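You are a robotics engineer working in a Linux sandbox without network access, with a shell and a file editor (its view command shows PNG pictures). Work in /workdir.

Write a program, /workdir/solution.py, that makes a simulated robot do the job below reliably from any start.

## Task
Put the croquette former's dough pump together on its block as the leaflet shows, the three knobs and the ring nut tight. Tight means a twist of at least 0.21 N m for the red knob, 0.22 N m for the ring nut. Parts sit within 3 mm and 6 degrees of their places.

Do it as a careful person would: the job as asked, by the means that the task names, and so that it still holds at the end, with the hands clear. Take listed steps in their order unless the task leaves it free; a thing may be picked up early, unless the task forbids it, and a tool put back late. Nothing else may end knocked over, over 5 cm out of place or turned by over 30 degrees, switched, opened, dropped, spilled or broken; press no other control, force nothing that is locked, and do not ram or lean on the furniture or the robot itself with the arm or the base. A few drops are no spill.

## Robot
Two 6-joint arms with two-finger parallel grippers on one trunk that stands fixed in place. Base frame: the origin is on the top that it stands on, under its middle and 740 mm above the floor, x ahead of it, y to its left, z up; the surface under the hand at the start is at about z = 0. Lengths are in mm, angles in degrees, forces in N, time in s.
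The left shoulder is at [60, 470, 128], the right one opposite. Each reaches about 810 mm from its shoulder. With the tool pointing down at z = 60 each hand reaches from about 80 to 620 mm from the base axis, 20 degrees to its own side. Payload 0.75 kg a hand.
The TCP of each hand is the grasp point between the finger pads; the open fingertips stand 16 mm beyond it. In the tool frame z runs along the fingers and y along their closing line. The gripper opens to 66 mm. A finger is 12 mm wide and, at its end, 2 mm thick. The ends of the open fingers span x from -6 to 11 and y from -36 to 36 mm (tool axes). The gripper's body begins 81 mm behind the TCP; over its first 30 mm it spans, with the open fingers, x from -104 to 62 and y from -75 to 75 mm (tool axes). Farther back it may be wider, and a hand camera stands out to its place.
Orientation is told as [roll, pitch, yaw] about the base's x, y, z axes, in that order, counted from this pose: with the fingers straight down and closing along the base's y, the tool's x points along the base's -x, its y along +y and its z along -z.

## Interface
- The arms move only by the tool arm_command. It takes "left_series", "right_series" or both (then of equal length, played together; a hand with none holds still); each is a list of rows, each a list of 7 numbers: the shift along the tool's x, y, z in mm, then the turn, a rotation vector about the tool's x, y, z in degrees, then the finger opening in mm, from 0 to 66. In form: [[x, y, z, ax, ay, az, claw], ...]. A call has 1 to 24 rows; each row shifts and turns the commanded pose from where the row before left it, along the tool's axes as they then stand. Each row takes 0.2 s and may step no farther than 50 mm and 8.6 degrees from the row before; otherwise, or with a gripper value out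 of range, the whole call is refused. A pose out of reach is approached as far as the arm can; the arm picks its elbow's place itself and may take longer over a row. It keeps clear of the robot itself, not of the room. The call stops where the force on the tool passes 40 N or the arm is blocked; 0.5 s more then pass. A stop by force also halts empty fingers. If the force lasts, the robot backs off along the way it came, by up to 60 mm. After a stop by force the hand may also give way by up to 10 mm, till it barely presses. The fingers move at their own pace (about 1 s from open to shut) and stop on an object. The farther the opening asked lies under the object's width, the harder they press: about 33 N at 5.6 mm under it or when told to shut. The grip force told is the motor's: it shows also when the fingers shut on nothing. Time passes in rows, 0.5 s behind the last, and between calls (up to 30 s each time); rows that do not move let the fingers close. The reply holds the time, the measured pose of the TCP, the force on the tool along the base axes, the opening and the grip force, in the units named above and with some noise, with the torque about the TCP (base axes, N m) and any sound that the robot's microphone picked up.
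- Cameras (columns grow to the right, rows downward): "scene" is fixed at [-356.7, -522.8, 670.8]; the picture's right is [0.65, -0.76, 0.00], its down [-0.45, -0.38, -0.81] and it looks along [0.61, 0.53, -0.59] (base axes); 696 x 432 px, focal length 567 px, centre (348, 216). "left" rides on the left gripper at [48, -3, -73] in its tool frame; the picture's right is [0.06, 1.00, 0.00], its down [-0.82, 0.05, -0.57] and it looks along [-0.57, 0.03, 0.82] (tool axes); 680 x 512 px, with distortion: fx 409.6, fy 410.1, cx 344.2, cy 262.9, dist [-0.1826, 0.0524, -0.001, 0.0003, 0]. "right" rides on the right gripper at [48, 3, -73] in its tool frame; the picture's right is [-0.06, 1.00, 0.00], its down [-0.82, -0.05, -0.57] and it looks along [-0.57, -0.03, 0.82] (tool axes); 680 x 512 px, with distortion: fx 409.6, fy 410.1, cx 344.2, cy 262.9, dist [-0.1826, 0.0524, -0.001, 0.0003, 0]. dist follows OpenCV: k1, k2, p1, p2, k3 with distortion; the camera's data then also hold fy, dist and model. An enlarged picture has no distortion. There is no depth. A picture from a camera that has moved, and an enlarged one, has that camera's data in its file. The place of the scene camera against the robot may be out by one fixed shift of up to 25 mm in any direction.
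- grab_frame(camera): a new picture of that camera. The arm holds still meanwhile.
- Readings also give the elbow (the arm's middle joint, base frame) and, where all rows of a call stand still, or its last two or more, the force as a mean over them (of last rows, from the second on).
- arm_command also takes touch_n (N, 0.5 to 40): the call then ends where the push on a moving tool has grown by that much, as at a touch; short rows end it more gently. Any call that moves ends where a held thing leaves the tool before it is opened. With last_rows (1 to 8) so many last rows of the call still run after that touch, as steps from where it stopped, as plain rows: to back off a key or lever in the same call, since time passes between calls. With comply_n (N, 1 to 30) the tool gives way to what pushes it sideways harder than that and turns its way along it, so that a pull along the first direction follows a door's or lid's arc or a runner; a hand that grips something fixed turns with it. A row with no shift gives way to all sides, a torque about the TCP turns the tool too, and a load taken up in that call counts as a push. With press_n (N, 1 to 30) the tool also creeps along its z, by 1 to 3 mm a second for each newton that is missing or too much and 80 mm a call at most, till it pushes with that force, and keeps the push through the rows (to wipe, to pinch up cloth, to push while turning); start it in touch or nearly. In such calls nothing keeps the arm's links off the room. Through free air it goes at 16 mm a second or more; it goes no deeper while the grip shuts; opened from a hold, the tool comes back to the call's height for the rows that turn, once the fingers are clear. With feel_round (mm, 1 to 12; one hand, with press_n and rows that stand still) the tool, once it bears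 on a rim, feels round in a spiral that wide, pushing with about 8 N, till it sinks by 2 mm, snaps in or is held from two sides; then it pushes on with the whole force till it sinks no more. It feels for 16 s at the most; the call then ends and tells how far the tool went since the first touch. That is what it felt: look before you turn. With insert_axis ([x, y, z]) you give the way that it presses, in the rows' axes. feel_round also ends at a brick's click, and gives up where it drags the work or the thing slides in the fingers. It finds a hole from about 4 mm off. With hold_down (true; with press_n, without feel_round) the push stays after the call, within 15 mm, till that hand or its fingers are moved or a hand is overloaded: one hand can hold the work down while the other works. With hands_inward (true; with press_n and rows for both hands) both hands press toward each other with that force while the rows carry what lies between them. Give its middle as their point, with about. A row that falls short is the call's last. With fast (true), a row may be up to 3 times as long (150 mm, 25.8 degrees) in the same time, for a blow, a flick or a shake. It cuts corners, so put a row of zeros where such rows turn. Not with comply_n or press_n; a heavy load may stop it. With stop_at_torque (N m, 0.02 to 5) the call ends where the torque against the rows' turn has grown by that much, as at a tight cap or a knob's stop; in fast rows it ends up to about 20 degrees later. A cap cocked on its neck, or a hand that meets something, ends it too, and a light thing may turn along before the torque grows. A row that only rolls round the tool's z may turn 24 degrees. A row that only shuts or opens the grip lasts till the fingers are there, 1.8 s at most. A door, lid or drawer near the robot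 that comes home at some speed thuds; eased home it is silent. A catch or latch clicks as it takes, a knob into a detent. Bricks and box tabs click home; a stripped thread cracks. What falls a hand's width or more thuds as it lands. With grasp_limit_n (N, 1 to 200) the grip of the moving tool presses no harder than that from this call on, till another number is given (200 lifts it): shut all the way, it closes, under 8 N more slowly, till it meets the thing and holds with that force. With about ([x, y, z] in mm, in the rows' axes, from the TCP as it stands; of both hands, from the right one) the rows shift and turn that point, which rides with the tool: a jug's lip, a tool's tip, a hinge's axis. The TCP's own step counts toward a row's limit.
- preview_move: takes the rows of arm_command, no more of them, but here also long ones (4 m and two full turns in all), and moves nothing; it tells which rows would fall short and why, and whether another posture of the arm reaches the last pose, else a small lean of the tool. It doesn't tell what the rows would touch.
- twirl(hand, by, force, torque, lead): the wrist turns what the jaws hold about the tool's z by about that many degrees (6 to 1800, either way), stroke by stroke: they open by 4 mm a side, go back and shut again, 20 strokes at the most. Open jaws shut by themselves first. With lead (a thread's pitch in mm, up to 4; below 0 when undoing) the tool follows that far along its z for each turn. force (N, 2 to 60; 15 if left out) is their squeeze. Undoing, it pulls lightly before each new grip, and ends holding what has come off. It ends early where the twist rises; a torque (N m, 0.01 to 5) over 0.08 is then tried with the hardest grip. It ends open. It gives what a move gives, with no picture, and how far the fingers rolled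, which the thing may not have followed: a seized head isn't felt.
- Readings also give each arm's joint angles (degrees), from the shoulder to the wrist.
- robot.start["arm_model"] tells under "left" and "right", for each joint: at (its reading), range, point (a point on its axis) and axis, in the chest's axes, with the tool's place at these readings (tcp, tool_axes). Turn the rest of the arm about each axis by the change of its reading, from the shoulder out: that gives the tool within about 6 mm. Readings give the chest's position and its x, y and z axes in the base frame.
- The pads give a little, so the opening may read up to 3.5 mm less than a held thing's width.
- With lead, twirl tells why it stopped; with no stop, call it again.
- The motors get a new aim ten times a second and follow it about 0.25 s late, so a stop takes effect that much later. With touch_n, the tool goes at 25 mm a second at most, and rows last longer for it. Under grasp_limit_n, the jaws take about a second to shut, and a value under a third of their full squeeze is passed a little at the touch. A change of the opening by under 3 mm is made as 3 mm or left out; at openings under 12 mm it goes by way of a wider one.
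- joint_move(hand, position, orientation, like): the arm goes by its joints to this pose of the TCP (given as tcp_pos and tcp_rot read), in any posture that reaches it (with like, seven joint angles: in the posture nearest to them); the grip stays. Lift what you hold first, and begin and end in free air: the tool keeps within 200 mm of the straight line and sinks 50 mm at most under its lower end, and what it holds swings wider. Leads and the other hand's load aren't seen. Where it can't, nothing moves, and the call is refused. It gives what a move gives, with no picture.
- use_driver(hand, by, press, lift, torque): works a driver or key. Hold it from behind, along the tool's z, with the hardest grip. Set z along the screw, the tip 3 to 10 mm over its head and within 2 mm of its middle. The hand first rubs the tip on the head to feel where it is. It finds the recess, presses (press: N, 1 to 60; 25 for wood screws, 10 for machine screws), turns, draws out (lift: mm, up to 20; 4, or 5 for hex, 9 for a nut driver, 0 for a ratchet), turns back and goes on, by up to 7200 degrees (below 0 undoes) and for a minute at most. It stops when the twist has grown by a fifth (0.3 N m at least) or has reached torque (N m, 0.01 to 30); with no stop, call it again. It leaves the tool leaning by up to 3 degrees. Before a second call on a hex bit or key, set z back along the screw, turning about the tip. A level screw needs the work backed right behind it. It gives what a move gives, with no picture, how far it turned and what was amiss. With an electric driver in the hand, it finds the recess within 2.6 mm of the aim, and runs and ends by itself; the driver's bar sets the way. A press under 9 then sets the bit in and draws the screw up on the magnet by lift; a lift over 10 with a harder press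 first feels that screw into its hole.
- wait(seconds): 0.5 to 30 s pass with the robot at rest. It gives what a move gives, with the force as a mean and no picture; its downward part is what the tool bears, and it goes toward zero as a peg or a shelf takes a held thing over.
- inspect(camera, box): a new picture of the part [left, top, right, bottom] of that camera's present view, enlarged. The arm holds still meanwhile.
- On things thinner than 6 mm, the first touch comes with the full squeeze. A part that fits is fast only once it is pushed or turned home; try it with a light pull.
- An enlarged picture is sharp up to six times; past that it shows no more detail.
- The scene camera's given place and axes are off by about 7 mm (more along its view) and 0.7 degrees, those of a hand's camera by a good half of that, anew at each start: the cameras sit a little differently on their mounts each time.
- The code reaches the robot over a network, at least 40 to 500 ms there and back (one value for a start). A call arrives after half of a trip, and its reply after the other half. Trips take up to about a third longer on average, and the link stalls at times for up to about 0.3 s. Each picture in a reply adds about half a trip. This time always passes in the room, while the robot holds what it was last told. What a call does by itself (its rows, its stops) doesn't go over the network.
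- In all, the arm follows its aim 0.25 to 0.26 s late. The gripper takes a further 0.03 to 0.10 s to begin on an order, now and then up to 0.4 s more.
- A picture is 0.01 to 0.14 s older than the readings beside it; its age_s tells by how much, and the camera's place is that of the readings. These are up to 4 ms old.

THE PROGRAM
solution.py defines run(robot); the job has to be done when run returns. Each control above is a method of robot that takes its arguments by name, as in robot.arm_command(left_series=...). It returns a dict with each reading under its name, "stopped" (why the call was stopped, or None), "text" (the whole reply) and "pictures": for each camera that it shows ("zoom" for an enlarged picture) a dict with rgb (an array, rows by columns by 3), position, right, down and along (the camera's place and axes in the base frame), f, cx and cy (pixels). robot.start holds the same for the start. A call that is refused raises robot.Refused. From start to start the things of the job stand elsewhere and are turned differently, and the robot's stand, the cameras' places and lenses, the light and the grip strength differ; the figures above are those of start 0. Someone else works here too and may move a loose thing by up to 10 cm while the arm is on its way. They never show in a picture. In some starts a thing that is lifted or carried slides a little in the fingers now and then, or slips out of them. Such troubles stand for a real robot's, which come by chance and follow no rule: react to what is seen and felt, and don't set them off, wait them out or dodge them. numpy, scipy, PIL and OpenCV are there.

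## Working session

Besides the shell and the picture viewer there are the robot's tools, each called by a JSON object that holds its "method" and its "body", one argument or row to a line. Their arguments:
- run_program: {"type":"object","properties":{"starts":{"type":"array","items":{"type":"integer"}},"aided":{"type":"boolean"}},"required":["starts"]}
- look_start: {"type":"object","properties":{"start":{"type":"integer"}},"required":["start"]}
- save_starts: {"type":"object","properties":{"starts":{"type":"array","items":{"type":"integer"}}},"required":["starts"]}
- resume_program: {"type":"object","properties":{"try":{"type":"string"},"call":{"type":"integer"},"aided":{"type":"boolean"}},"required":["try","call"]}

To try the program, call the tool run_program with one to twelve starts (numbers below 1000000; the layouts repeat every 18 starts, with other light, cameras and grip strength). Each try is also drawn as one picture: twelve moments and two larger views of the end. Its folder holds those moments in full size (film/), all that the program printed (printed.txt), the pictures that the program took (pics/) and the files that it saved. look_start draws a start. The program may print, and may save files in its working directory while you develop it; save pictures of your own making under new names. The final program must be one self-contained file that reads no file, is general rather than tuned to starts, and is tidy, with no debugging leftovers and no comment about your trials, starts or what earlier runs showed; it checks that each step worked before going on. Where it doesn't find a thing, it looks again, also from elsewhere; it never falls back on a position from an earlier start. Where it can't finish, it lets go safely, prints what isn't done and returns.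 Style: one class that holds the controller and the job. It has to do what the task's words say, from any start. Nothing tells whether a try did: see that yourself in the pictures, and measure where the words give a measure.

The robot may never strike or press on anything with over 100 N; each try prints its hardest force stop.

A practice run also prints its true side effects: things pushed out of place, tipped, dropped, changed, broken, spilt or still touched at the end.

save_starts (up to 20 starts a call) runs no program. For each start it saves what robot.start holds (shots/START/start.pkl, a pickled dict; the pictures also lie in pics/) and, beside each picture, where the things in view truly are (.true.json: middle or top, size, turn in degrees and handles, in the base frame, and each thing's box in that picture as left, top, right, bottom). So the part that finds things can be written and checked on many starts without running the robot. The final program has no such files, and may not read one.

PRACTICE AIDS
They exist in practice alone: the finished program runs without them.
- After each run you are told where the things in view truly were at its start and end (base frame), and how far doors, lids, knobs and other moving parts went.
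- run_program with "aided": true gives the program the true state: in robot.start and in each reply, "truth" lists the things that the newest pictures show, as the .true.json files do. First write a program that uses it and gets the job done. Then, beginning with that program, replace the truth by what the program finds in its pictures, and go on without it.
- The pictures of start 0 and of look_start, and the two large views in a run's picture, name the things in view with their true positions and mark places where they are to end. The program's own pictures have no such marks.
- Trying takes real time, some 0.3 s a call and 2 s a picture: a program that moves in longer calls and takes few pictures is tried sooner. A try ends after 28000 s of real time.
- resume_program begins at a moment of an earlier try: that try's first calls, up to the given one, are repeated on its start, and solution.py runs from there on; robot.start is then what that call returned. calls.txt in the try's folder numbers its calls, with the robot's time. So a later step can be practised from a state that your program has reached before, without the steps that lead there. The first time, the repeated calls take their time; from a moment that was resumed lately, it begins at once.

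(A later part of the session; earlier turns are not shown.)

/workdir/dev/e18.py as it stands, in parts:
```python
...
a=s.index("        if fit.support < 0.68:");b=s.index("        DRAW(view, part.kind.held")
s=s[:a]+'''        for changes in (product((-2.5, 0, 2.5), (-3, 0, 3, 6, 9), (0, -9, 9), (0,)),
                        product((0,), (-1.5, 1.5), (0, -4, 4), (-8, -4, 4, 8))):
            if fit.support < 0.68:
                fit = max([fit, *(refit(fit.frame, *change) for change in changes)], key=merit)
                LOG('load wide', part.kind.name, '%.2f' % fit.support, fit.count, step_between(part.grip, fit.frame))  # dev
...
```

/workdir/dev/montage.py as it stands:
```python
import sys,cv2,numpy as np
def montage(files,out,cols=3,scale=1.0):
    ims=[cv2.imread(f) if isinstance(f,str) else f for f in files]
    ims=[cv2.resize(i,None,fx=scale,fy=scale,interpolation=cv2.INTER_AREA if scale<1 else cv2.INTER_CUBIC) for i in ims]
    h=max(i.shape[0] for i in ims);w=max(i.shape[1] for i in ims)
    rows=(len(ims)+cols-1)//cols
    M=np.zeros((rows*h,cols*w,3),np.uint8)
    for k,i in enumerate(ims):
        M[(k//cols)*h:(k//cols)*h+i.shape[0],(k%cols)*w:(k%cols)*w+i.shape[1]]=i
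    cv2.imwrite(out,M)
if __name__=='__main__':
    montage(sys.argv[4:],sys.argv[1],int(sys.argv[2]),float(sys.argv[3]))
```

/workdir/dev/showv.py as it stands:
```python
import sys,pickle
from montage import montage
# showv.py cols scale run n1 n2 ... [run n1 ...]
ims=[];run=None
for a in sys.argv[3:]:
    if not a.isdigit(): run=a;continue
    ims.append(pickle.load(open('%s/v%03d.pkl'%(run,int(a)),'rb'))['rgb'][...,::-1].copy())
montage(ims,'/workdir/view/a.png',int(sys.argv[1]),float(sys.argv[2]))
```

{"method": "run_program", "body": {
  "starts": [13,42,44,45,46,47,48,50,51,52,53,39],
  "aided": true
}}

```text
start 13: the program ran to its end; ended at 992 s after 456 calls; force stops 0; side effects: none; picture: runs/020_start13/film.png
truly, at the start (base frame, mm): gear shaft middle [303.0, -108.0, 28.0], turned -105.0 degrees; pump gear middle [70.0, -109.0, 16.0], turned -42.0 degrees; gear shaft middle [287.0, -166.0, 28.0], turned -105.0 degrees; pump gear middle [450.0, 30.0, 16.0], turned -70.0 degrees; pump cover middle [51.0, 197.0, 17.0], turned -90.0 degrees; filling tube middle [200.0, -96.0, 24.0], turned -122.0 degrees; nozzle seal middle [363.0, -218.0, 3.0], turned 72.0 degrees; dough nozzle middle [409.0, -142.0, 18.0], turned 17.0 degrees; red knob middle [316.0, 314.0, 12.0], turned -97.0 degrees; red knob middle [448.0, 351.0, 12.0], turned -43.0 degrees; red knob middle [351.0, 254.0, 12.0], turned -130.0 degrees; ring nut middle [233.0, -359.0, 8.0], turned -135.0 degrees; shaft block middle [295.0, -137.0, 10.0], turned -105.0 degrees; leaflet middle [605.0, 153.0, 133.0], turned -87.0 degrees
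truly, at the end (base frame, mm): gear shaft middle [257.0, 30.0, 28.0], turned -87.0 degrees; pump gear middle [257.0, 30.0, 36.0], turned -117.0 degrees; gear shaft middle [257.0, 70.0, 28.0], turned -75.0 degrees; pump gear middle [257.0, 70.0, 36.0], turned -85.0 degrees; pump cover middle [253.0, 50.0, 55.0], turned -90.0 degrees; nozzle seal middle [295.0, -24.0, 55.0], turned 85.0 degrees; dough nozzle middle [295.0, -25.0, 75.0], turned 33.0 degrees; red knob middle [307.0, 50.0, 57.0], turned -147.0 degrees; red knob middle [209.0, -18.0, 57.0], turned -48.0 degrees; red knob middle [209.0, 118.0, 57.0], turned 178.0 degrees; ring nut middle [295.0, -25.0, 64.0], turned -118.0 degrees; shaft block middle [295.0, -137.0, 10.0], turned -105.0 degrees; leaflet middle [605.0, 153.0, 133.0], turned -87.0 degrees
The pump is put together.

start 42: the program ran to its end; ended at 932 s after 440 calls; force stops 0; side effects: none; picture: runs/020_start42/film.png
truly, at the start (base frame, mm): gear shaft middle [292.0, -230.0, 28.0], turned -72.0 degrees; pump gear middle [436.0, -229.0, 16.0], turned 180.0 degrees; gear shaft middle [311.0, -287.0, 28.0], turned -72.0 degrees; pump gear middle [91.0, -155.0, 16.0], turned -134.0 degrees; pump cover middle [147.0, 279.0, 17.0], turned -55.0 degrees; filling tube middle [485.0, 0.0, 24.0], turned -130.0 degrees; nozzle seal middle [99.0, -278.0, 3.0], turned 18.0 degrees; dough nozzle middle [390.0, -154.0, 18.0], turned -90.0 degrees; red knob middle [346.0, 186.0, 12.0], turned -17.0 degrees; red knob middle [486.0, 347.0, 12.0], turned -76.0 degrees; red knob middle [501.0, 124.0, 12.0], turned -14.0 degrees; ring nut middle [207.0, -395.0, 8.0], turned -81.0 degrees; shaft block middle [302.0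, -258.0, 10.0], turned -72.0 degrees; leaflet middle [654.0, 3.0, 133.0], turned -92.0 degrees
truly, at the end (base frame, mm): pump gear middle [307.0, -21.0, 36.0], turned -149.0 degrees; gear shaft middle [307.0, -21.0, 28.0], turned -28.0 degrees; pump gear middle [308.0, 21.0, 36.0], turned 128.0 degrees; pump cover middle [304.0, 0.0, 55.0], turned -90.0 degrees; filling tube middle [345.0, -76.0, 70.0], turned -113.0 degrees; dough nozzle middle [345.0, -76.0, 75.0], turned -89.0 degrees; red knob middle [259.0, 68.0, 57.0], turned -51.0 degrees; red knob middle [357.0, 0.0, 57.0], turned -143.0 degrees; red knob middle [259.0, -68.0, 57.0], turned -36.0 degrees; ring nut middle [345.0, -75.0, 64.0], turned -94.0 degrees; shaft block middle [300.0, -257.0, 10.0], turned -73.0 degrees
The pump is put together.

start 44: the program ran to its end; ended at 979 s after 490 calls; force stops 0; side effects: none; picture: runs/020_start44/film.png
truly, at the start (base frame, mm): gear shaft middle [315.0, -227.0, 28.0], turned -80.0 degrees; pump gear middle [210.0, -472.0, 16.0], turned 20.0 degrees; gear shaft middle [325.0, -287.0, 28.0], turned -80.0 degrees; pump gear middle [167.0, -110.0, 16.0], turned -172.0 degrees; pump cover middle [236.0, 303.0, 17.0], turned -76.0 degrees; filling tube middle [472.0, -231.0, 24.0], turned -23.0 degrees; nozzle seal middle [150.0, -298.0, 3.0], turned -94.0 degrees; dough nozzle middle [401.0, 110.0, 18.0], turned -119.0 degrees; red knob middle [292.0, 463.0, 12.0], turned 6.0 degrees; red knob middle [409.0, -123.0, 12.0], turned 58.0 degrees; red knob middle [247.0, 145.0, 12.0], turned 122.0 degrees; ring nut middle [385.0, -456.0, 8.0], turned 91.0 degrees; shaft block middle [320.0, -257.0, 10.0], turned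 -80.0 degrees
truly, at the end (base frame, mm): pump gear middle [307.0, -21.0, 36.0], turned 70.0 degrees; pump gear middle [307.0, 21.0, 36.0], turned 127.0 degrees; pump cover middle [304.0, -1.0, 55.0], turned -90.0 degrees; filling tube middle [345.0, -75.0, 70.0], turned -8.0 degrees; dough nozzle middle [345.0, -75.0, 75.0], turned -161.0 degrees; red knob middle [357.0, 0.0, 57.0], turned -76.0 degrees; red knob middle [259.0, -68.0, 57.0], turned 99.0 degrees; red knob middle [259.0, 68.0, 57.0], turned -16.0 degrees; ring nut middle [345.0, -75.0, 64.0], turned 142.0 degrees; shaft block middle [320.0, -257.0, 10.0], turned -80.0 degrees
The pump is put together.

start 45: the program ran to its end; ended at 1034 s after 457 calls; force stops 0; side effects: none; picture: runs/020_start45/film.png
truly, at the start (base frame, mm): gear shaft middle [371.0, -130.0, 28.0], turned -104.0 degrees; pump gear middle [453.0, 86.0, 16.0], turned 126.0 degrees; gear shaft middle [356.0, -188.0, 28.0], turned -104.0 degrees; pump gear middle [456.0, -276.0, 16.0], turned -73.0 degrees; pump cover middle [126.0, 256.0, 17.0], turned -156.0 degrees; filling tube middle [473.0, 154.0, 24.0], turned 46.0 degrees; nozzle seal middle [410.0, -52.0, 3.0], turned -47.0 degrees; dough nozzle middle [200.0, -146.0, 18.0], turned 149.0 degrees; red knob middle [366.0, 296.0, 12.0], turned -179.0 degrees; red knob middle [459.0, 313.0, 12.0], turned 56.0 degrees; red knob middle [363.0, 393.0, 12.0], turned 82.0 degrees; ring nut middle [223.0, -267.0, 8.0], turned 83.0 degrees; shaft block middle [363.0, -159.0, 10.0], turned -104.0 degrees; leaflet middle [664.0, 117.0, 133.0], turned -92.0 degrees
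truly, at the end (base frame, mm): gear shaft middle [307.0, 120.0, 28.0], turned -75.0 degrees; pump gear middle [307.0, 79.0, 36.0], turned 111.0 degrees; gear shaft middle [307.0, 80.0, 28.0], turned -90.0 degrees; pump gear middle [307.0, 120.0, 36.0], turned -43.0 degrees; pump cover middle [304.0, 99.0, 55.0], turned -90.0 degrees; filling tube middle [345.0, 25.0, 70.0], turned 16.0 degrees; dough nozzle middle [344.0, 25.0, 75.0], turned 149.0 degrees; red knob middle [259.0, 168.0, 57.0], turned 129.0 degrees; red knob middle [357.0, 100.0, 57.0], turned 5.0 degrees; red knob middle [259.0, 32.0, 57.0], turned 17.0 degrees; ring nut middle [345.0, 25.0, 64.0], turned 103.0 degrees; shaft block middle [363.0, -159.0, 10.0], turned -105.0 degrees
The pump is put together.

start 46: the program ran to its end; ended at 1015 s after 530 calls; force stops 0; side effects: none; picture: runs/020_start46/film.png
truly, at the start (base frame, mm): gear shaft middle [356.0, -232.0, 28.0], turned -96.0 degrees; pump gear middle [218.0, -179.0, 16.0], turned -89.0 degrees; gear shaft middle [350.0, -291.0, 28.0], turned -96.0 degrees; pump gear middle [131.0, -233.0, 16.0], turned -118.0 degrees; pump cover middle [71.0, 198.0, 17.0], turned -147.0 degrees; filling tube middle [327.0, -165.0, 24.0], turned 49.0 degrees; nozzle seal middle [433.0, -14.0, 3.0], turned 61.0 degrees; dough nozzle middle [451.0, -266.0, 18.0], turned 71.0 degrees; red knob middle [166.0, 32.0, 12.0], turned 129.0 degrees; red knob middle [393.0, 255.0, 12.0], turned 93.0 degrees; red knob middle [381.0, 179.0, 12.0], turned 2.0 degrees; ring nut middle [174.0, -96.0, 8.0], turned 64.0 degrees; shaft block middle [353.0, -262.0, 10.0], turned -96.0 degrees; leaflet middle [651.0, 17.0, 133.0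], turned -94.0 degrees
truly, at the end (base frame, mm): gear shaft middle [307.0, -21.0, 28.0], turned -65.0 degrees; pump gear middle [307.0, -21.0, 36.0], turned -104.0 degrees; gear shaft middle [307.0, 21.0, 28.0], turned -66.0 degrees; pump gear middle [307.0, 21.0, 36.0], turned -144.0 degrees; pump cover middle [304.0, -1.0, 55.0], turned -90.0 degrees; dough nozzle middle [345.0, -76.0, 75.0], turned 102.0 degrees; red knob middle [259.0, -68.0, 57.0], turned 16.0 degrees; red knob middle [357.0, 0.0, 57.0], turned 41.0 degrees; red knob middle [259.0, 68.0, 57.0], turned 116.0 degrees; ring nut middle [345.0, -75.0, 64.0], turned 38.0 degrees; shaft block middle [353.0, -262.0, 10.0], turned -96.0 degrees
The pump is put together.

start 47: the program ran to its end; ended at 763 s after 392 calls; force stops 0; side effects: none; picture: runs/020_start47/film.png
truly, at the start (base frame, mm): gear shaft middle [310.0, -136.0, 28.0], turned -95.0 degrees; pump gear middle [215.0, -232.0, 16.0], turned 40.0 degrees; gear shaft middle [305.0, -196.0, 28.0], turned -95.0 degrees; pump gear middle [387.0, -157.0, 16.0], turned 17.0 degrees; pump cover middle [247.0, 411.0, 17.0], turned 107.0 degrees; filling tube middle [104.0, -4.0, 24.0], turned -9.0 degrees; nozzle seal middle [382.0, 20.0, 3.0], turned -139.0 degrees; dough nozzle middle [255.0, -62.0, 18.0], turned -107.0 degrees; red knob middle [445.0, 120.0, 12.0], turned 7.0 degrees; red knob middle [282.0, 245.0, 12.0], turned -170.0 degrees; red knob middle [117.0, 243.0, 12.0], turned 112.0 degrees; ring nut middle [229.0, -328.0, 8.0], turned 132.0 degrees; shaft block middle [307.0, -166.0, 10.0], turned -95.0 degrees; leaflet middle [593.0, 69.0, 133.0], turned -85.0 degrees
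truly, at the end (base frame, mm): gear shaft middle [257.0, 120.0, 28.0], turned -68.0 degrees; pump gear middle [257.0, 121.0, 36.0], turned 63.0 degrees; gear shaft middle [257.0, 79.0, 28.0], turned -66.0 degrees; pump gear middle [257.0, 79.0, 36.0], turned 48.0 degrees; pump cover middle [254.0, 99.0, 55.0], turned -90.0 degrees; filling tube middle [104.0, -4.0, 24.0], turned -9.0 degrees; nozzle seal middle [382.0, 20.0, 3.0], turned -139.0 degrees; dough nozzle middle [251.0, -68.0, 18.0], turned -115.0 degrees; red knob middle [307.0, 100.0, 57.0], turned -15.0 degrees; red knob middle [209.0, 168.0, 57.0], turned 157.0 degrees; red knob middle [300.0, -46.0, 12.0], turned 104.0 degrees; ring nut middle [229.0, -328.0, 8.0], turned 132.0 degrees; shaft block middle [307.0, -167.0, 10.0], turned -94.0 degrees
Setback: the knob slipped out of the fingers.
Setback: the knob is not where it was.
Setback: the fingers missed the knob.
Setback: the fingers missed the knob.
Setback: the fingers missed the knob.
Setback: the fingers missed the knob.
Setback: the fingers missed the knob.
Setback: the fingers missed the knob.
Setback: the fingers missed the knob.
Setback: the fingers missed the knob.
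Stopped: the knob could not be fitted.
Not done: 1 x knob, 1 x filling tube, 1 x seal, 1 x nozzle, 1 x ring nut.

start 48: the program ran to its end; ended at 964 s after 491 calls; force stops 0; side effects: none; picture: runs/020_start48/film.png
truly, at the start (base frame, mm): gear shaft middle [221.0, -76.0, 28.0], turned -81.0 degrees; pump gear middle [157.0, 104.0, 16.0], turned -120.0 degrees; gear shaft middle [230.0, -135.0, 28.0], turned -81.0 degrees; pump gear middle [43.0, -242.0, 16.0], turned -6.0 degrees; pump cover middle [265.0, 395.0, 17.0], turned -95.0 degrees; filling tube middle [275.0, -323.0, 24.0], turned 4.0 degrees; nozzle seal middle [430.0, -186.0, 3.0], turned 73.0 degrees; dough nozzle middle [512.0, 12.0, 18.0], turned 136.0 degrees; red knob middle [418.0, 351.0, 12.0], turned 103.0 degrees; red knob middle [423.0, 292.0, 12.0], turned -171.0 degrees; red knob middle [503.0, 171.0, 12.0], turned -136.0 degrees; ring nut middle [252.0, -240.0, 8.0], turned 90.0 degrees; shaft block middle [225.0, -105.0, 10.0], turned -81.0 degrees; leaflet middle [673.0, 163.0, 133.0], turned -91.0 degrees
truly, at the end (base frame, mm): pump gear middle [308.0, 79.0, 36.0], turned -179.0 degrees; pump gear middle [308.0, 120.0, 36.0], turned -113.0 degrees; pump cover middle [304.0, 100.0, 55.0], turned -90.0 degrees; filling tube middle [345.0, 25.0, 70.0], turned 38.0 degrees; dough nozzle middle [345.0, 25.0, 75.0], turned 120.0 degrees; red knob middle [259.0, 168.0, 57.0], turned 38.0 degrees; red knob middle [357.0, 100.0, 57.0], turned 152.0 degrees; red knob middle [259.0, 32.0, 57.0], turned 144.0 degrees; ring nut middle [345.0, 25.0, 64.0], turned 81.0 degrees; shaft block middle [225.0, -105.0, 10.0], turned -81.0 degrees
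Setback: the knob is not where it was.
Setback: the filling tube does not sit right.
The pump is put together.

start 50: the program ran to its end; ended at 1013 s after 473 calls; force stops 0; side effects: none; picture: runs/020_start50/film.png
truly, at the start (base frame, mm): gear shaft middle [259.0, -276.0, 28.0], turned -88.0 degrees; pump gear middle [182.0, -344.0, 16.0], turned 179.0 degrees; gear shaft middle [261.0, -336.0, 28.0], turned -88.0 degrees; pump gear middle [400.0, -57.0, 16.0], turned 145.0 degrees; pump cover middle [138.0, 218.0, 17.0], turned 109.0 degrees; filling tube middle [438.0, -178.0, 24.0], turned 154.0 degrees; nozzle seal middle [459.0, -318.0, 3.0], turned 39.0 degrees; dough nozzle middle [425.0, -403.0, 18.0], turned 71.0 degrees; red knob middle [431.0, 84.0, 12.0], turned -30.0 degrees; red knob middle [298.0, -204.0, 12.0], turned -75.0 degrees; red knob middle [289.0, 104.0, 12.0], turned -159.0 degrees; ring nut middle [256.0, -443.0, 8.0], turned 48.0 degrees; shaft block middle [260.0, -306.0, 10.0], turned -88.0 degrees; leaflet middle [600.0, -148.0, 133.0], turned -87.0 degrees
truly, at the end (base frame, mm): pump gear middle [256.0, -29.0, 36.0], turned -138.0 degrees; pump gear middle [257.0, -70.0, 36.0], turned 161.0 degrees; pump cover middle [254.0, -50.0, 55.0], turned -90.0 degrees; filling tube middle [294.0, -125.0, 70.0], turned 138.0 degrees; dough nozzle middle [294.0, -125.0, 75.0], turned 116.0 degrees; red knob middle [209.0, -118.0, 57.0], turned -66.0 degrees; red knob middle [307.0, -50.0, 57.0], turned -81.0 degrees; red knob middle [209.0, 18.0, 57.0], turned 165.0 degrees; ring nut middle [295.0, -125.0, 64.0], turned 82.0 degrees; shaft block middle [261.0, -306.0, 10.0], turned -88.0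 degrees; leaflet middle [600.0, -148.0, 133.0], turned -87.0 degrees
Setback: the gear is not where it was.
The pump is put together.

start 51: the program ran to its end; ended at 1049 s after 483 calls; force stops 0; side effects: none; picture: runs/020_start51/film.png
truly, at the start (base frame, mm): gear shaft middle [340.0, -181.0, 28.0], turned -88.0 degrees; gear shaft middle [341.0, -241.0, 28.0], turned -88.0 degrees; pump gear middle [481.0, -363.0, 16.0], turned 38.0 degrees; pump cover middle [250.0, 335.0, 17.0], turned -48.0 degrees; filling tube middle [337.0, -362.0, 24.0], turned 136.0 degrees; nozzle seal middle [452.0, -138.0, 3.0], turned -134.0 degrees; dough nozzle middle [476.0, -11.0, 18.0], turned -116.0 degrees; red knob middle [433.0, 205.0, 12.0], turned 13.0 degrees; red knob middle [266.0, 154.0, 12.0], turned 109.0 degrees; red knob middle [339.0, 191.0, 12.0], turned -177.0 degrees; ring nut middle [453.0, -216.0, 8.0], turned -135.0 degrees; shaft block middle [341.0, -211.0, 10.0], turned -88.0 degrees; leaflet middle [668.0, 11.0, 133.0], turned -89.0 degrees
truly, at the end (base frame, mm): pump cover middle [304.0, -1.0, 55.0], turned -90.0 degrees; filling tube middle [345.0, -74.0, 70.0], turned -179.0 degrees; dough nozzle middle [346.0, -75.0, 75.0], turned -131.0 degrees; red knob middle [259.0, 68.0, 57.0], turned 146.0 degrees; ring nut middle [345.0, -75.0, 64.0], turned -120.0 degrees; shaft block middle [340.0, -210.0, 10.0], turned -88.0 degrees
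Setback: the left arm was held up on its way.
Setback: the nozzle is not where it was.
The pump is put together.

start 52: the program ran to its end; ended at 891 s after 471 calls; force stops 0; side effects: none; picture: runs/020_start52/film.png
truly, at the start (base frame, mm): gear shaft middle [464.0, -70.0, 28.0], turned -110.0 degrees; pump gear middle [450.0, -345.0, 16.0], turned 139.0 degrees; gear shaft middle [444.0, -126.0, 28.0], turned -110.0 degrees; pump gear middle [328.0, -303.0, 16.0], turned 68.0 degrees; pump cover middle [214.0, 289.0, 17.0], turned -27.0 degrees; filling tube middle [274.0, 135.0, 24.0], turned 149.0 degrees; nozzle seal middle [417.0, 39.0, 3.0], turned -13.0 degrees; dough nozzle middle [249.0, -167.0, 18.0], turned -85.0 degrees; red knob middle [367.0, 396.0, 12.0], turned -77.0 degrees; red knob middle [505.0, 82.0, 12.0], turned 102.0 degrees; ring nut middle [198.0, -261.0, 8.0], turned -166.0 degrees; shaft block middle [454.0, -98.0, 10.0], turned -110.0 degrees; leaflet middle [656.0, -3.0, 133.0], turned -88.0 degrees
truly, at the end (base frame, mm): pump gear middle [307.0, 21.0, 36.0], turned -167.0 degrees; pump gear middle [307.0, -21.0, 36.0], turned 98.0 degrees; pump cover middle [304.0, 0.0, 55.0], turned -89.0 degrees; filling tube middle [345.0, -75.0, 70.0], turned 149.0 degrees; nozzle seal middle [345.0, -76.0, 55.0], turned 15.0 degrees; dough nozzle middle [345.0, -76.0, 75.0], turned -86.0 degrees; red knob middle [259.0, -68.0, 57.0], turned -54.0 degrees; red knob middle [259.0, 68.0, 57.0], turned -142.0 degrees; red knob middle [357.0, 0.0, 57.0], turned 114.0 degrees; ring nut middle [345.0, -75.0, 64.0], turned -179.0 degrees; shaft block middle [454.0, -98.0, 10.0], turned -110.0 degrees
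Setback: the left arm was held up on its way.
The pump is put together.

start 53: the program ran to its end; ended at 47 s after 20 calls; force stops 0; side effects: none; picture: runs/020_start53/film.png
truly, at the start (base frame, mm): gear shaft middle [333.0, -65.0, 28.0], turned -111.0 degrees; pump gear middle [451.0, 6.0, 16.0], turned 120.0 degrees; gear shaft middle [312.0, -121.0, 28.0], turned -111.0 degrees; pump gear middle [151.0, -205.0, 16.0], turned 49.0 degrees; pump cover middle [283.0, 435.0, 17.0], turned 167.0 degrees; filling tube middle [455.0, 75.0, 24.0], turned 172.0 degrees; nozzle seal middle [98.0, 100.0, 3.0], turned -87.0 degrees; dough nozzle middle [425.0, -182.0, 18.0], turned 89.0 degrees; red knob middle [161.0, 80.0, 12.0], turned 135.0 degrees; red knob middle [469.0, 283.0, 12.0], turned 125.0 degrees; red knob middle [453.0, 152.0, 12.0], turned 62.0 degrees; ring nut middle [494.0, -286.0, 8.0], turned -2.0 degrees; shaft block middle [323.0, -93.0, 10.0], turned -111.0 degrees; leaflet middle [674.0, 83.0, 133.0], turned -89.0 degrees
truly, at the end (base frame, mm): gear shaft middle [333.0, -65.0, 28.0], turned -111.0 degrees; pump gear middle [451.0, 6.0, 16.0], turned 120.0 degrees; gear shaft middle [312.0, -121.0, 28.0], turned -111.0 degrees; pump gear middle [151.0, -205.0, 16.0], turned 49.0 degrees; pump cover middle [283.0, 435.0, 17.0], turned 167.0 degrees; filling tube middle [455.0, 75.0, 24.0], turned 172.0 degrees; nozzle seal middle [98.0, 100.0, 3.0], turned -87.0 degrees; dough nozzle middle [425.0, -182.0, 18.0], turned 89.0 degrees; red knob middle [161.0, 80.0, 12.0], turned 135.0 degrees; red knob middle [469.0, 283.0, 12.0], turned 125.0 degrees; red knob middle [453.0, 152.0, 12.0], turned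 62.0 degrees; ring nut middle [494.0, -286.0, 8.0], turned -2.0 degrees; shaft block middle [323.0, -93.0, 10.0], turned -111.0 degrees
Stopped: the pump block was not found.
Not done: 2 x shaft, 2 x gear, 1 x cover, 3 x knob, 1 x filling tube, 1 x seal, 1 x nozzle, 1 x ring nut.

start 39: the program ran to its end; ended at 990 s after 490 calls; force stops 0; side effects: none; picture: runs/020_start39/film.png
truly, at the start (base frame, mm): gear shaft middle [371.0, -106.0, 28.0], turned -77.0 degrees; pump gear middle [201.0, -206.0, 16.0], turned 174.0 degrees; gear shaft middle [385.0, -164.0, 28.0], turned -77.0 degrees; pump gear middle [478.0, -245.0, 16.0], turned -65.0 degrees; pump cover middle [218.0, 335.0, 17.0], turned 75.0 degrees; filling tube middle [407.0, 267.0, 24.0], turned -59.0 degrees; nozzle seal middle [457.0, -62.0, 3.0], turned 130.0 degrees; dough nozzle middle [389.0, -297.0, 18.0], turned 94.0 degrees; red knob middle [451.0, 91.0, 12.0], turned 78.0 degrees; red knob middle [432.0, 157.0, 12.0], turned -60.0 degrees; red knob middle [394.0, 59.0, 12.0], turned 124.0 degrees; ring nut middle [79.0, -320.0, 8.0], turned 12.0 degrees; shaft block middle [378.0, -135.0, 10.0], turned -77.0 degrees; leaflet middle [613.0, 34.0, 133.0], turned -88.0 degrees
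truly, at the end (base frame, mm): pump gear middle [257.0, 71.0, 36.0], turned -168.0 degrees; pump gear middle [257.0, 30.0, 36.0], turned -35.0 degrees; pump cover middle [253.0, 50.0, 55.0], turned -90.0 degrees; filling tube middle [295.0, -25.0, 70.0], turned -104.0 degrees; nozzle seal middle [294.0, -25.0, 55.0], turned 114.0 degrees; dough nozzle middle [295.0, -24.0, 75.0], turned 124.0 degrees; red knob middle [209.0, -18.0, 57.0], turned 53.0 degrees; red knob middle [209.0, 118.0, 57.0], turned -83.0 degrees; red knob middle [307.0, 50.0, 57.0], turned 87.0 degrees; ring nut middle [295.0, -25.0, 64.0], turned -48.0 degrees; shaft block middle [378.0, -135.0, 10.0], turned -78.0 degrees
Setback: the right arm was held up on its way.
The pump is put together.
```

```bash
cd /workdir; cut -c1-170 runs/020_start53/out.txt | grep -v " move " | head -30; cd dev; python3 showv.py 4 .6 ../runs/020_start53 1 2 3 4 5 6 7 8
```

```text
[3 6s] picture 1 right grain 0.079
[5 10s] picture 2 right grain 0.068
[7 14s] picture 3 right grain 0.067
[9 18s] picture 4 right grain 0.063
[9 18s] block right 0.31 231 [343.97  39.99  23.63  -3.87  -6.78 -38.72]
[9 18s] block right 0.33 256 [421.28 -69.68  -5.4   13.65  -5.18 -23.93]
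[9 18s] block right 0.17 130 [279.06 -76.74 -23.03  -4.52   5.24 -71.97]
[9 18s] block right 0.14 138 [ 418.62 -194.58  -16.54    1.32    4.28   13.92]
[11 22s] picture 5 right grain 0.063
[11 22s] block right 0.21 154 [292.11 -42.65  -9.4    3.17   5.2   40.36]
[13 25s] picture 6 right grain 0.064
[13 25s] block right 0.29 207 [400.9  -77.12 -41.27  -0.35   5.29 -18.55]
[16 34s] picture 7 right grain 0.069
[16 34s] block right 0.19 97 [ 434.48 -177.89   22.73   12.94   -5.72   -7.75]
[18 40s] picture 8 right grain 0.068
[18 40s] block right 0.24 206 [426.38 -62.41  -8.56  13.95   6.66 -25.97]
```

View /workdir/view/a.png

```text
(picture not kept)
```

```bash
cd /workdir; n=$(grep -n "SETBACK" runs/020_start47/out.txt | head -1 | cut -d: -f1); sed -n "$((n-16)),$((n+62))p" runs/020_start47/out.txt | grep -v preview | cut -c1-190
```

```text
[309 606s] move left [307.77 101.7  100.72] err [-0.8   0.87 -1.36  0.28  0.19  0.35] F [-0.8  0.3 -0.7] w 40.2
[310 606s] picture 48 left grain 0.125
[310 606s] in pump knob 0.79 194 [ 0.55  0.53 -0.08  0.21 -1.04 14.81]
[310 606s]   truth knob in block [49.82 -0.92 57.  ] [46.0, 69.0] yaw -15.0 tilt 0 est-true [0.52 1.38 0.41] est tilt 1.1
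[310 606s] STATE 310 knob
[311 606s] chosen knob left cost 1.1 -15 7 -60.0 [119.03 244.89   0.  ] [400. 100.   0.]
[312 611s] move left [123.01 238.36  63.83] err [-1.9  -4.95  1.12 -0.1  -0.09  0.15] F [ 0.6 -0.3  0.3] w 46.2
[313 611s] picture 49 left grain 0.097
[313 611s] examine knob 0.66 148 [ 0.55 -0.14  0.03 -0.   -0.21  0.57]
[313 611s]   truth knob in block [-139.62  142.83   12.  ] [0.0, 23.0] yaw 112.0 tilt 0 est-true [-0.51  0.53 -0.47] est tilt 0.2
[314 614s] move left [119.92 242.6   26.66] err [-1.19 -1.73  0.64 -0.36  0.    0.51] F [-0.3 -0.9 -0.2] w 46.2
[315 615s] move left [120.51 244.87  22.97] err [-0.24  0.45 -0.07  0.02 -0.07  0.33] F [0.8 0.9 0.7] w 46.2
[316 616s] fingers 0 30.3
[317 618s] move left [120.51 244.    44.82] err [-0.11 -0.77 -0.25 -0.21  0.01  0.14] F [-1.1  0.1 -0.2] w 30.3
[318 620s] CUT t: 620.4 | left_gripper_width: 0.0 | right_gripper_width: 31.8 | stopped in row 7 (left hand): the held thing left the tool; the commanded pose is now the measured one
[318 620s] SETBACK the knob slipped out of the fingers
[318 620s] STATE 318 knob
[319 622s] fingers 12.0 12.0
[320 625s] move left [131.64 296.88 184.95] err [ 0.6   1.68 -1.17  0.31  0.19 -0.1 ] F [-0.1  0.5 -0.1] w 65.8
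[321 625s] picture 50 left grain 0.104 ('TIPPED', 'red knob', [180.0, 225.0, 12.0], 180, 29.0)
[321 625s] spotted knob [180.64 228.86] True
[322 625s] chosen knob left cost 0.0 -60 0 -75.0 [180.64 228.86   0.  ] [210.86  33.04  53.5 ]
[323 628s] move left [181.21 229.3   65.49] err [0.57 0.44 1.49 0.26 0.15 0.33] F [-0.5  0.5 -0.1] w 45.8
[324 628s] picture 51 left grain 0.109 ('TIPPED', 'red knob', [180.0, 225.0, 12.0], 180, 29.0)
[324 628s] examine knob 0.41 98 [-0.87  0.2  -0.    0.03  0.04 -0.96]
[324 628s]   truth knob in block [-76.69 124.58  12.  ] [0.0, 23.0] yaw 29.0 tilt 180 est-true [-3.14  3.3  -0.5 ] est tilt 0.0
[324 628s] SETBACK the knob is not where it was
[324 628s] STATE 324 knob
[325 632s] move left [140.01 316.42 184.57] err [-0.15  0.59 -1.56  0.1   0.12  0.06] F [ 0.6 -0.2  0.4] w 65.8
[326 632s] picture 52 left grain 0.107 ('TIPPED', 'red knob', [180.0, 225.0, 12.0], 180, 29.0)
[326 632s] spotted knob [180.85 229.37] True
[327 632s] chosen knob left cost 0.0 -60 0 -75.0 [180.85 229.37   0.  ] [210.86  33.04  53.5 ]
[328 636s] move left [180.63 228.24  64.01] err [-0.22 -1.13  0.01 -0.08 -0.03 -0.2 ] F [-0.7  0.5 -0.8] w 45.8
[329 636s] picture 53 left grain 0.116 ('TIPPED', 'red knob', [180.0, 225.0, 12.0], 180, 29.0)
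[329 636s] examine knob 0.49 116 [-0.84  0.05  0.1  -0.01  0.01 -2.24]
[329 636s]   truth knob in block [-76.69 124.58  12.  ] [0.0, 23.0] yaw 29.0 tilt 180 est-true [-2.92  3.68 -0.4 ] est tilt 0.0
[330 638s] move left [179.66 229.85  26.52] err [-0.35  0.43 -0.58  0.07  0.13 -0.03] F [-0.1  0.8 -0.3] w 45.8
[331 640s] move left [180.7  228.88  24.83] err [ 0.69 -0.55  0.73  0.06 -0.08  0.15] F [ 0.4  0.3 -0.5] w 45.8
[332 641s] fingers 0 29.2
[333 643s] move left [181.29 228.02  47.76] err [ 0.02 -0.32  0.91 -0.03  0.02  0.1 ] F [ 1.7 -0.5 -0.2] w 29.2
[334 648s] move left [209.84  32.5   90.05] err [-1.18  0.28 -0.68  0.14  0.01 -0.01] F [-0.5  1.9  0.1] w 29.2
[335 648s] picture 54 left grain 0.108 ('TIPPED', 'red knob', [209.0, 28.0, 77.0], 180, 14.0)
[335 648s] load knob 0.34 50 [ 0.28 -0.    0.66 -0.14  0.1   1.75]
[335 648s] load wide knob 0.50 76 [-2.22 -0.23  2.7   0.03  0.46 -1.2 ]
[335 648s] load wide knob 0.50 76 [-2.22 -0.23  2.7   0.03  0.46 -1.2 ]
[335 648s]   truth knob in block [-48.46 -72.53  77.  ] [66.0, 89.0] yaw 14.0 tilt 180 est-true [-0.2   2.58 -2.89] est tilt 0.5
[335 648s] block here 0.97 70 [-0.06 -0.03 -0.25  0.01 -0.1  -0.03]
[335 648s] miss [-0.51 -1.84  2.95  0.46  0.33  0.03]
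[336 651s] move left [210.07  33.66  85.19] err [-0.29 -0.96 -0.88 -0.19 -0.02 -0.  ] F [ 0.  -1.5  0. ] w 29.2
[337 652s] move left [210.58  33.87  85.89] err [ 0.22 -0.75 -0.18 -0.19 -0.02  0.  ] F [ 0.9 -3.5 -0.6] w 29.2
[338 654s] push left [210.26  35.65  79.  ] err [-0.1   1.03  1.42  0.03 -0.05 -0.05] F [ 0.7 -0.1  5.8] w 29.2
[338 654s] to go -1.6 of -3.0 [-0.08  1.04]
[340 663s] push left [212.71  30.74  78.96] err [ 0.86 -1.21  1.38 -0.23 -0.07 -0.25] F [-0.3  1.   0.9] w 29.2
[341 664s] fingers 40 40.2
[342 666s] move left [212.63  29.69 110.79] err [-0.08 -1.14 -0.27 -0.13  0.05 -0.04] F [ 1.1 -1.8 -0.2] w 40.2
[343 666s] picture 55 left grain 0.118 ('TIPPED', 'red knob', [209.0, 31.0, 67.0], 180, -127.0)
[343 666s] in pump knob 0.69 174 [-0.67 -0.64 -1.3  -0.82 -0.78 22.81]
[343 666s]   truth knob in block [-48.45 -69.53  67.  ] [55.0, 78.0] yaw -127.0 tilt 180 est-true [ -0.41   1.02 -10.81] est tilt 1.1
[343 666s] STATE 343 knob
[344 669s] move left [211.21  34.16 108.47] err [ 0.35  1.12 -0.55  0.19  0.03  0.  ] F [ 0.3 -0.9  0.2] w 40.2
[345 671s] move left [211.15  33.8   76.81] err [ 0.29  0.76 -0.2   0.24  0.04 -0.05] F [ 1.6 -2.5 -0.2] w 40.2
[346 674s] roll -300 did -299.5 q6 -154 shift [-0.34 -0.99 -0.12] M -0.04 F [ 0.3 -2.9  1. ] w 40.2
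[347 676s] fingers 0 29.7
[348 679s] roll 299 did 298.7 q6 144 shift [0.09 0.   0.1 ] M 0.06 F [ 1.1 -1.5 -0.2] w 29.7
[349 681s] fingers 40 39.8
[350 684s] roll -300 did -299.8 q6 -155 shift [-0.52 -0.49 -0.02] M -0.03 F [ 1.2 -0.8  0.9] w 39.8
[351 686s] fingers 0 29.7
[352 689s] roll 300 did 300.0 q6 145 shift [ 0.15 -1.2   0.19] M 0.05 F [ 1.5 -2.4 -0.6] w 29.7
[353 690s] fingers 40 39.8
[354 692s] move left [211.04  34.3   75.11] err [0.18 1.26 0.18 0.18 0.05 0.1 ] F [-0.5  0.7 -0.5] w 39.8
[355 696s] roll -300 did -299.4 q6 -155 shift [-0.74 -1.48  0.36] M -0.06 F [ 0.  -0.3 -0.1] w 39.8
[356 698s] fingers 0 29.5
[357 701s] roll 300 did 299.6 q6 145 shift [ 0.19 -0.41  0.01] M 0.03 F [ 0.4 -2.2  1.1] w 29.5
[358 702s] fingers 40 39.6
[359 706s] roll -300 did -299.3 q6 -155 shift [-0.61 -0.48  0.17] M -0.03 F [ 0.1 -1.3  0.1] w 39.6
[360 707s] move left [210.32  34.6   73.61] err [-0.54  1.56 -0.29  0.05  0.06  0.2 ] F [-0.8  1.4  0.1] w 39.6
```

```bash
cd /workdir; for s in 51 52 39; do n=$(grep -n "held up" runs/020_start$s/out.txt | head -1 | cut -d: -f1); echo "== $s"; sed -n "$((n-7)),$((n+3))p" runs/020_start$s/out.txt | grep -v preview | cut -c1-330; done; echo == 48;  n=$(grep -n "not sit right" runs/020_start48/out.txt | head -1 | cut -d: -f1); sed -n "$((n-22)),$((n+12))p" runs/020_start48/out.txt | grep -v preview | cut -c1-170
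```

```text
== 51
[271 599s] examine knob 0.78 204 [-0.65 -3.33  0.05 -0.03 -0.13  0.74]
[271 599s]   truth knob in block [126.89 205.2   12.  ] [0.0, 23.0] yaw 13.0 tilt 0 est-true [-0.71 -0.62 -0.45] est tilt 0.1
[272 602s] move left [430.91 205.02  26.99] err [-1.12  0.42 -0.06 -0.07  0.1   0.09] F [ 0.  -0.4 -0.1] w 46.1
[273 603s] move left [431.39 204.62  24.88] err [-0.64  0.02  0.83  0.03  0.28  0.09] F [-0.4  0.2 -0.5] w 46.1
[274 605s] fingers 0 30.4
[275 607s] move left [430.96 205.12  46.19] err [ 0.23 -0.33 -0.6  -0.12 -0.17  0.07] F [ 1.9 -0.3 -0.6] w 30.4
[276 612s] move left [258.59 -67.19  83.  ] err [ 1.36 -0.06 -7.83  0.49 -0.03 -0.06] F [ 3.2 -8.6 -0.2] w 30.4
[276 612s] SETBACK the left arm was held up on its way
[276 612s] STATE 276 knob
[277 617s] move left [432.26 207.65  42.15] err [ 0.35  2.52  1.27 -0.   -0.12  0.13] F [-2.   1.3 -0.2] w 30.4
[278 619s] move left [431.71 205.3   36.65] err [-0.2   0.18 -0.23  0.14  0.02  0.1 ] F [-0.8  1.4 -1.4] w 30.4
== 52
[202 391s] picture 38 left grain 0.057
[202 391s] in pump knob 0.77 197 [ 0.96 -0.08 -0.4  -0.44 -0.82  7.48]
[202 391s]   truth knob in block [-47.19  67.86  57.  ] [46.0, 69.0] yaw -142.0 tilt 0 est-true [-0.02  0.13  0.1 ] est tilt 0.9
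[202 391s] STATE 202 knob
[203 391s] chosen knob left cost 6.4 -90 0 -60.0 [499.56  80.93   0.  ] [350.06   0.12  53.5 ]
[204 395s] move left [499.64  81.37  55.71] err [ 0.08  0.44 -8.29  0.31  0.38 -0.06] F [ 6.3 -5.5 -0.9] w 46.3
[204 395s] SETBACK the left arm was held up on its way
[204 395s] STATE 204 knob
[205 395s] chosen knob left cost 6.4 -90 0 -60.0 [499.56  80.93   0.  ] [350.06   0.12  53.5 ]
== 39
[413 839s] chosen ring nut right cost 2.9 30 14 15.0 [  80.01 -318.74    0.  ] [ 160. -140.    0.]
[414 844s] move right [  90.63 -311.64   57.7 ] err [-0.26  0.81  1.09  0.29 -0.07  0.2 ] F [ 0.  -0.6  1.3] w 63.8
[415 844s] picture 60 right grain 0.049
[415 844s] examine ring nut 0.77 288 [ 0.35  1.33  0.41  0.   -0.07 -0.2 ]
[415 844s]   truth ring nut in block [-179.04 -369.78    8.  ] [0.0, 16.0] yaw 12.0 tilt 0 est-true [-0.02  1.02  0.41] est tilt 0.1
[416 846s] CUT t: 846.1 | left_gripper_width: 19.7 | right_gripper_width: 63.8 | right hand out of reach, approached as far as the arm can: row 4 (row 4: the arm would meet the robot's body; short by 9.0 mm and 0.0 degrees)
[416 846s] move right [  88.16 -313.7    36.88] err [ 4.67  1.91 15.76  0.18 -0.33 -0.06] F [0.2 0.6 1.5] w 63.8
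[416 846s] SETBACK the right arm was held up on its way
[416 846s] STATE 416 ring nut
== 48
[358 716s] move right [341.83  28.   113.72] err [ 0.57 -1.06 -2.3  -0.79  0.24 -0.17] F [-4.2 -5.9 -2.1] w 8.4
[359 716s] picture 50 right grain 0.055
[359 716s] load filling tube 0.83 154 [ 1.5   1.01 -0.68  0.09 -0.21 -0.59]
[359 716s]   truth filling tube in block [ 38.36 -77.3   92.  ] [68.0, 117.0] yaw 35.0 tilt 1 est-true [-0.42 -0.27  1.27] est tilt 0.7
[359 716s] block here 0.91 187 [ 0.18 -0.   -0.06  0.02 -0.02  0.08]
[359 716s] miss [-0.34 -2.89  0.35 -0.7   0.06 -0.09]
[360 718s] move right [341.57  29.92 109.89] err [-1.8  -0.1  -2.55 -0.49  0.36  0.17] F [-3.5 -5.9 -1.9] w 8.4
[361 719s] move right [343.27  29.61 110.25] err [-0.1  -0.41 -2.2  -0.42  0.08  0.04] F [0.3 1.2 0.7] w 8.4
[362 720s] move right [342.99  30.21 107.75] err [-0.37  0.19 -4.7  -0.2   0.07  0.02] F [-1.4 -0.3 -1.1] w 8.4
[363 722s] move right [343.89  31.9  116.33] err [ 0.53  1.89  3.88  0.42 -0.07  0.09] F [-2.  -2.4 -1.2] w 8.4
[364 723s] move right [344.09  30.7  112.02] err [ 0.72  0.68 -0.43 -0.08 -0.12  0.03] F [ 1.   0.6 -0.7] w 8.4
[365 725s] push right [342.2   30.01 102.77] err [-1.16 -0.   -2.01 -0.23  0.2   0.09] F [4.6 8.5 0.7] w 8.4
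[365 725s] to go 12.3 of 14.3 [-1.31 -0.19]
[366 727s] push right [342.44  30.11  94.96] err [-0.92  0.09 -1.15 -0.15  0.15  0.13] F [3.4 5.9 0.8] w 8.4
[366 727s] to go 4.5 of 5.7 [-1.03 -0.03]
[367 729s] push right [342.47  30.09  91.63] err [-0.89  0.08  4.19  0.11 -0.    0.08] F [0.4 3.  6.5] w 8.4
[367 729s] to go 1.2 of -3.0 [-0.89  0.16]
[368 730s] fingers 20 20.6
[369 732s] move right [342.31  28.11 120.75] err [-0.66 -1.98 -3.96 -0.66  0.27 -0.05] F [2.6 3.2 0.6] w 20.6
[370 732s] picture 51 right grain 0.055
[370 732s] in pump filling tube 0.57 167 [-0.02 -0.47 14.02  1.14 -0.32  2.2 ]
[370 732s]   truth filling tube in block [ 38.36 -75.3   70.  ] [46.0, 94.0] yaw 35.0 tilt 0 est-true [-0.5  -0.65 14.01] est tilt 1.2
[370 732s] SETBACK the filling tube does not sit right
[370 732s] STATE 370 filling tube
[371 738s] move right [ 260.81 -389.5   199.08] err [ 0.81  0.5  -0.92 -0.28  0.17 -0.08] F [-0.3  0.1 -0.4] w 20.6
[372 738s] chosen filling tube left cost 1.0 -60 0 -60.0 [339.96  26.72  60.02] [339.98  27.19  46.  ]
[373 742s] move left [342.41  26.19 141.72] err [ 1.19  1.63 -1.3   0.   -0.08  0.01] F [ 1.8 -0.6 -0.5] w 26.2
[374 742s] picture 52 left grain 0.074
[374 742s] examine filling tube 0.62 171 [-0.52  2.45 -0.03 -0.08  0.09  2.04]
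[374 742s]   truth filling tube in block [ 38.36 -75.3   70.  ] [46.0, 94.0] yaw 35.0 tilt 0 est-true [-0.97  1.83 13.98] est tilt 1.1
[375 744s] move left [340.72  24.46 106.81] err [ 0.03 -2.54  0.82 -0.1  -0.13 -0.15] F [ 1.6 -2.6 -0.2] w 26.2
[376 746s] move left [340.2   25.8  102.12] err [-0.49 -1.21 -0.87 -0.1  -0.12 -0.21] F [ 2.9 -4.   1.1] w 26.2
[377 747s] move left [340.12  27.51 103.64] err [-0.57  0.51  0.65  0.11  0.1   0.01] F [-0.4  0.8 -1. ] w 26.2
[378 749s] fingers 0 8.4
```

```bash
cd /workdir; grep -h "in pump" runs/020_*/out.txt runs/018_*/out.txt | sed 's/.*in pump //' | tr -d '[]' | awk '{k=$1; o=0; if($2=="tube"||$2=="nut"){o=1}; s=$(2+o); z=$(6+o); n[k]++; if(!(k in lo)||s<lo[k])lo[k]=s; a[k]+=s; zs[k]=zs[k]" "int(z+(z>0?0.5:-0.5))} END{for(k in n) print k,n[k],"min",lo[k],"mean",a[k]/n[k],zs[k]}' | cut -c1-330; cd dev; python3 - <<'E'
import cv2,numpy as np
from montage import montage
ims=[cv2.imread('../runs/020_start48/o%03d.jpg'%n)[60:560,260:760] for n in (50,51,52)]
montage(ims,'/workdir/view/a.png',3,1)
E
```

```text
filling 15 min 0.57 mean 0.656667  1 1 1 2 2 0 14 -1 1 1 1 1 1 2 2
shaft 32 min 0.63 mean 0.790625  -1 0 0 -1 -1 -2 -1 -2 -1 0 -1 -2 -1 0 -1 -1 1 2 -1 -2 0 -2 1 -1 0 -1 -1 0 -1 -3 -2 -1
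ring 28 min 0.64 mean 0.721071  6 1 6 1 6 1 6 1 6 0 5 0 5 0 6 1 6 0 6 1 6 1 6 1 5 0 6 1
gear 31 min 0.55 mean 0.765484  1 1 1 1 1 1 2 2 1 1 1 1 1 1 1 1 1 2 1 1 0 1 1 1 1 0 1 1 1 1 1
knob 89 min 0.67 mean 0.803933  6 0 7 0 7 0 7 1 8 1 8 1 7 0 6 0 7 0 7 0 6 0 7 0 7 0 6 -1 7 0 8 1 7 0 6 -1 7 -1 6 0 -1 7 0 7 0 7 0 5 -1 8 0 6 0 7 -1 6 0 7 0 7 0 7 0 7 0 7 1 7 0 6 -1 7 1 7 0 6 -1 7 0 7 0 6 0 7 1 6 0 7 0
nozzle 14 min 0.72 mean 0.768571  1 1 0 1 0 1 0 1 1 1 1 0 1 1
cover 15 min 0.72 mean 0.854667  1 1 1 1 1 1 0 1 1 0 0 0 2 1 0
```

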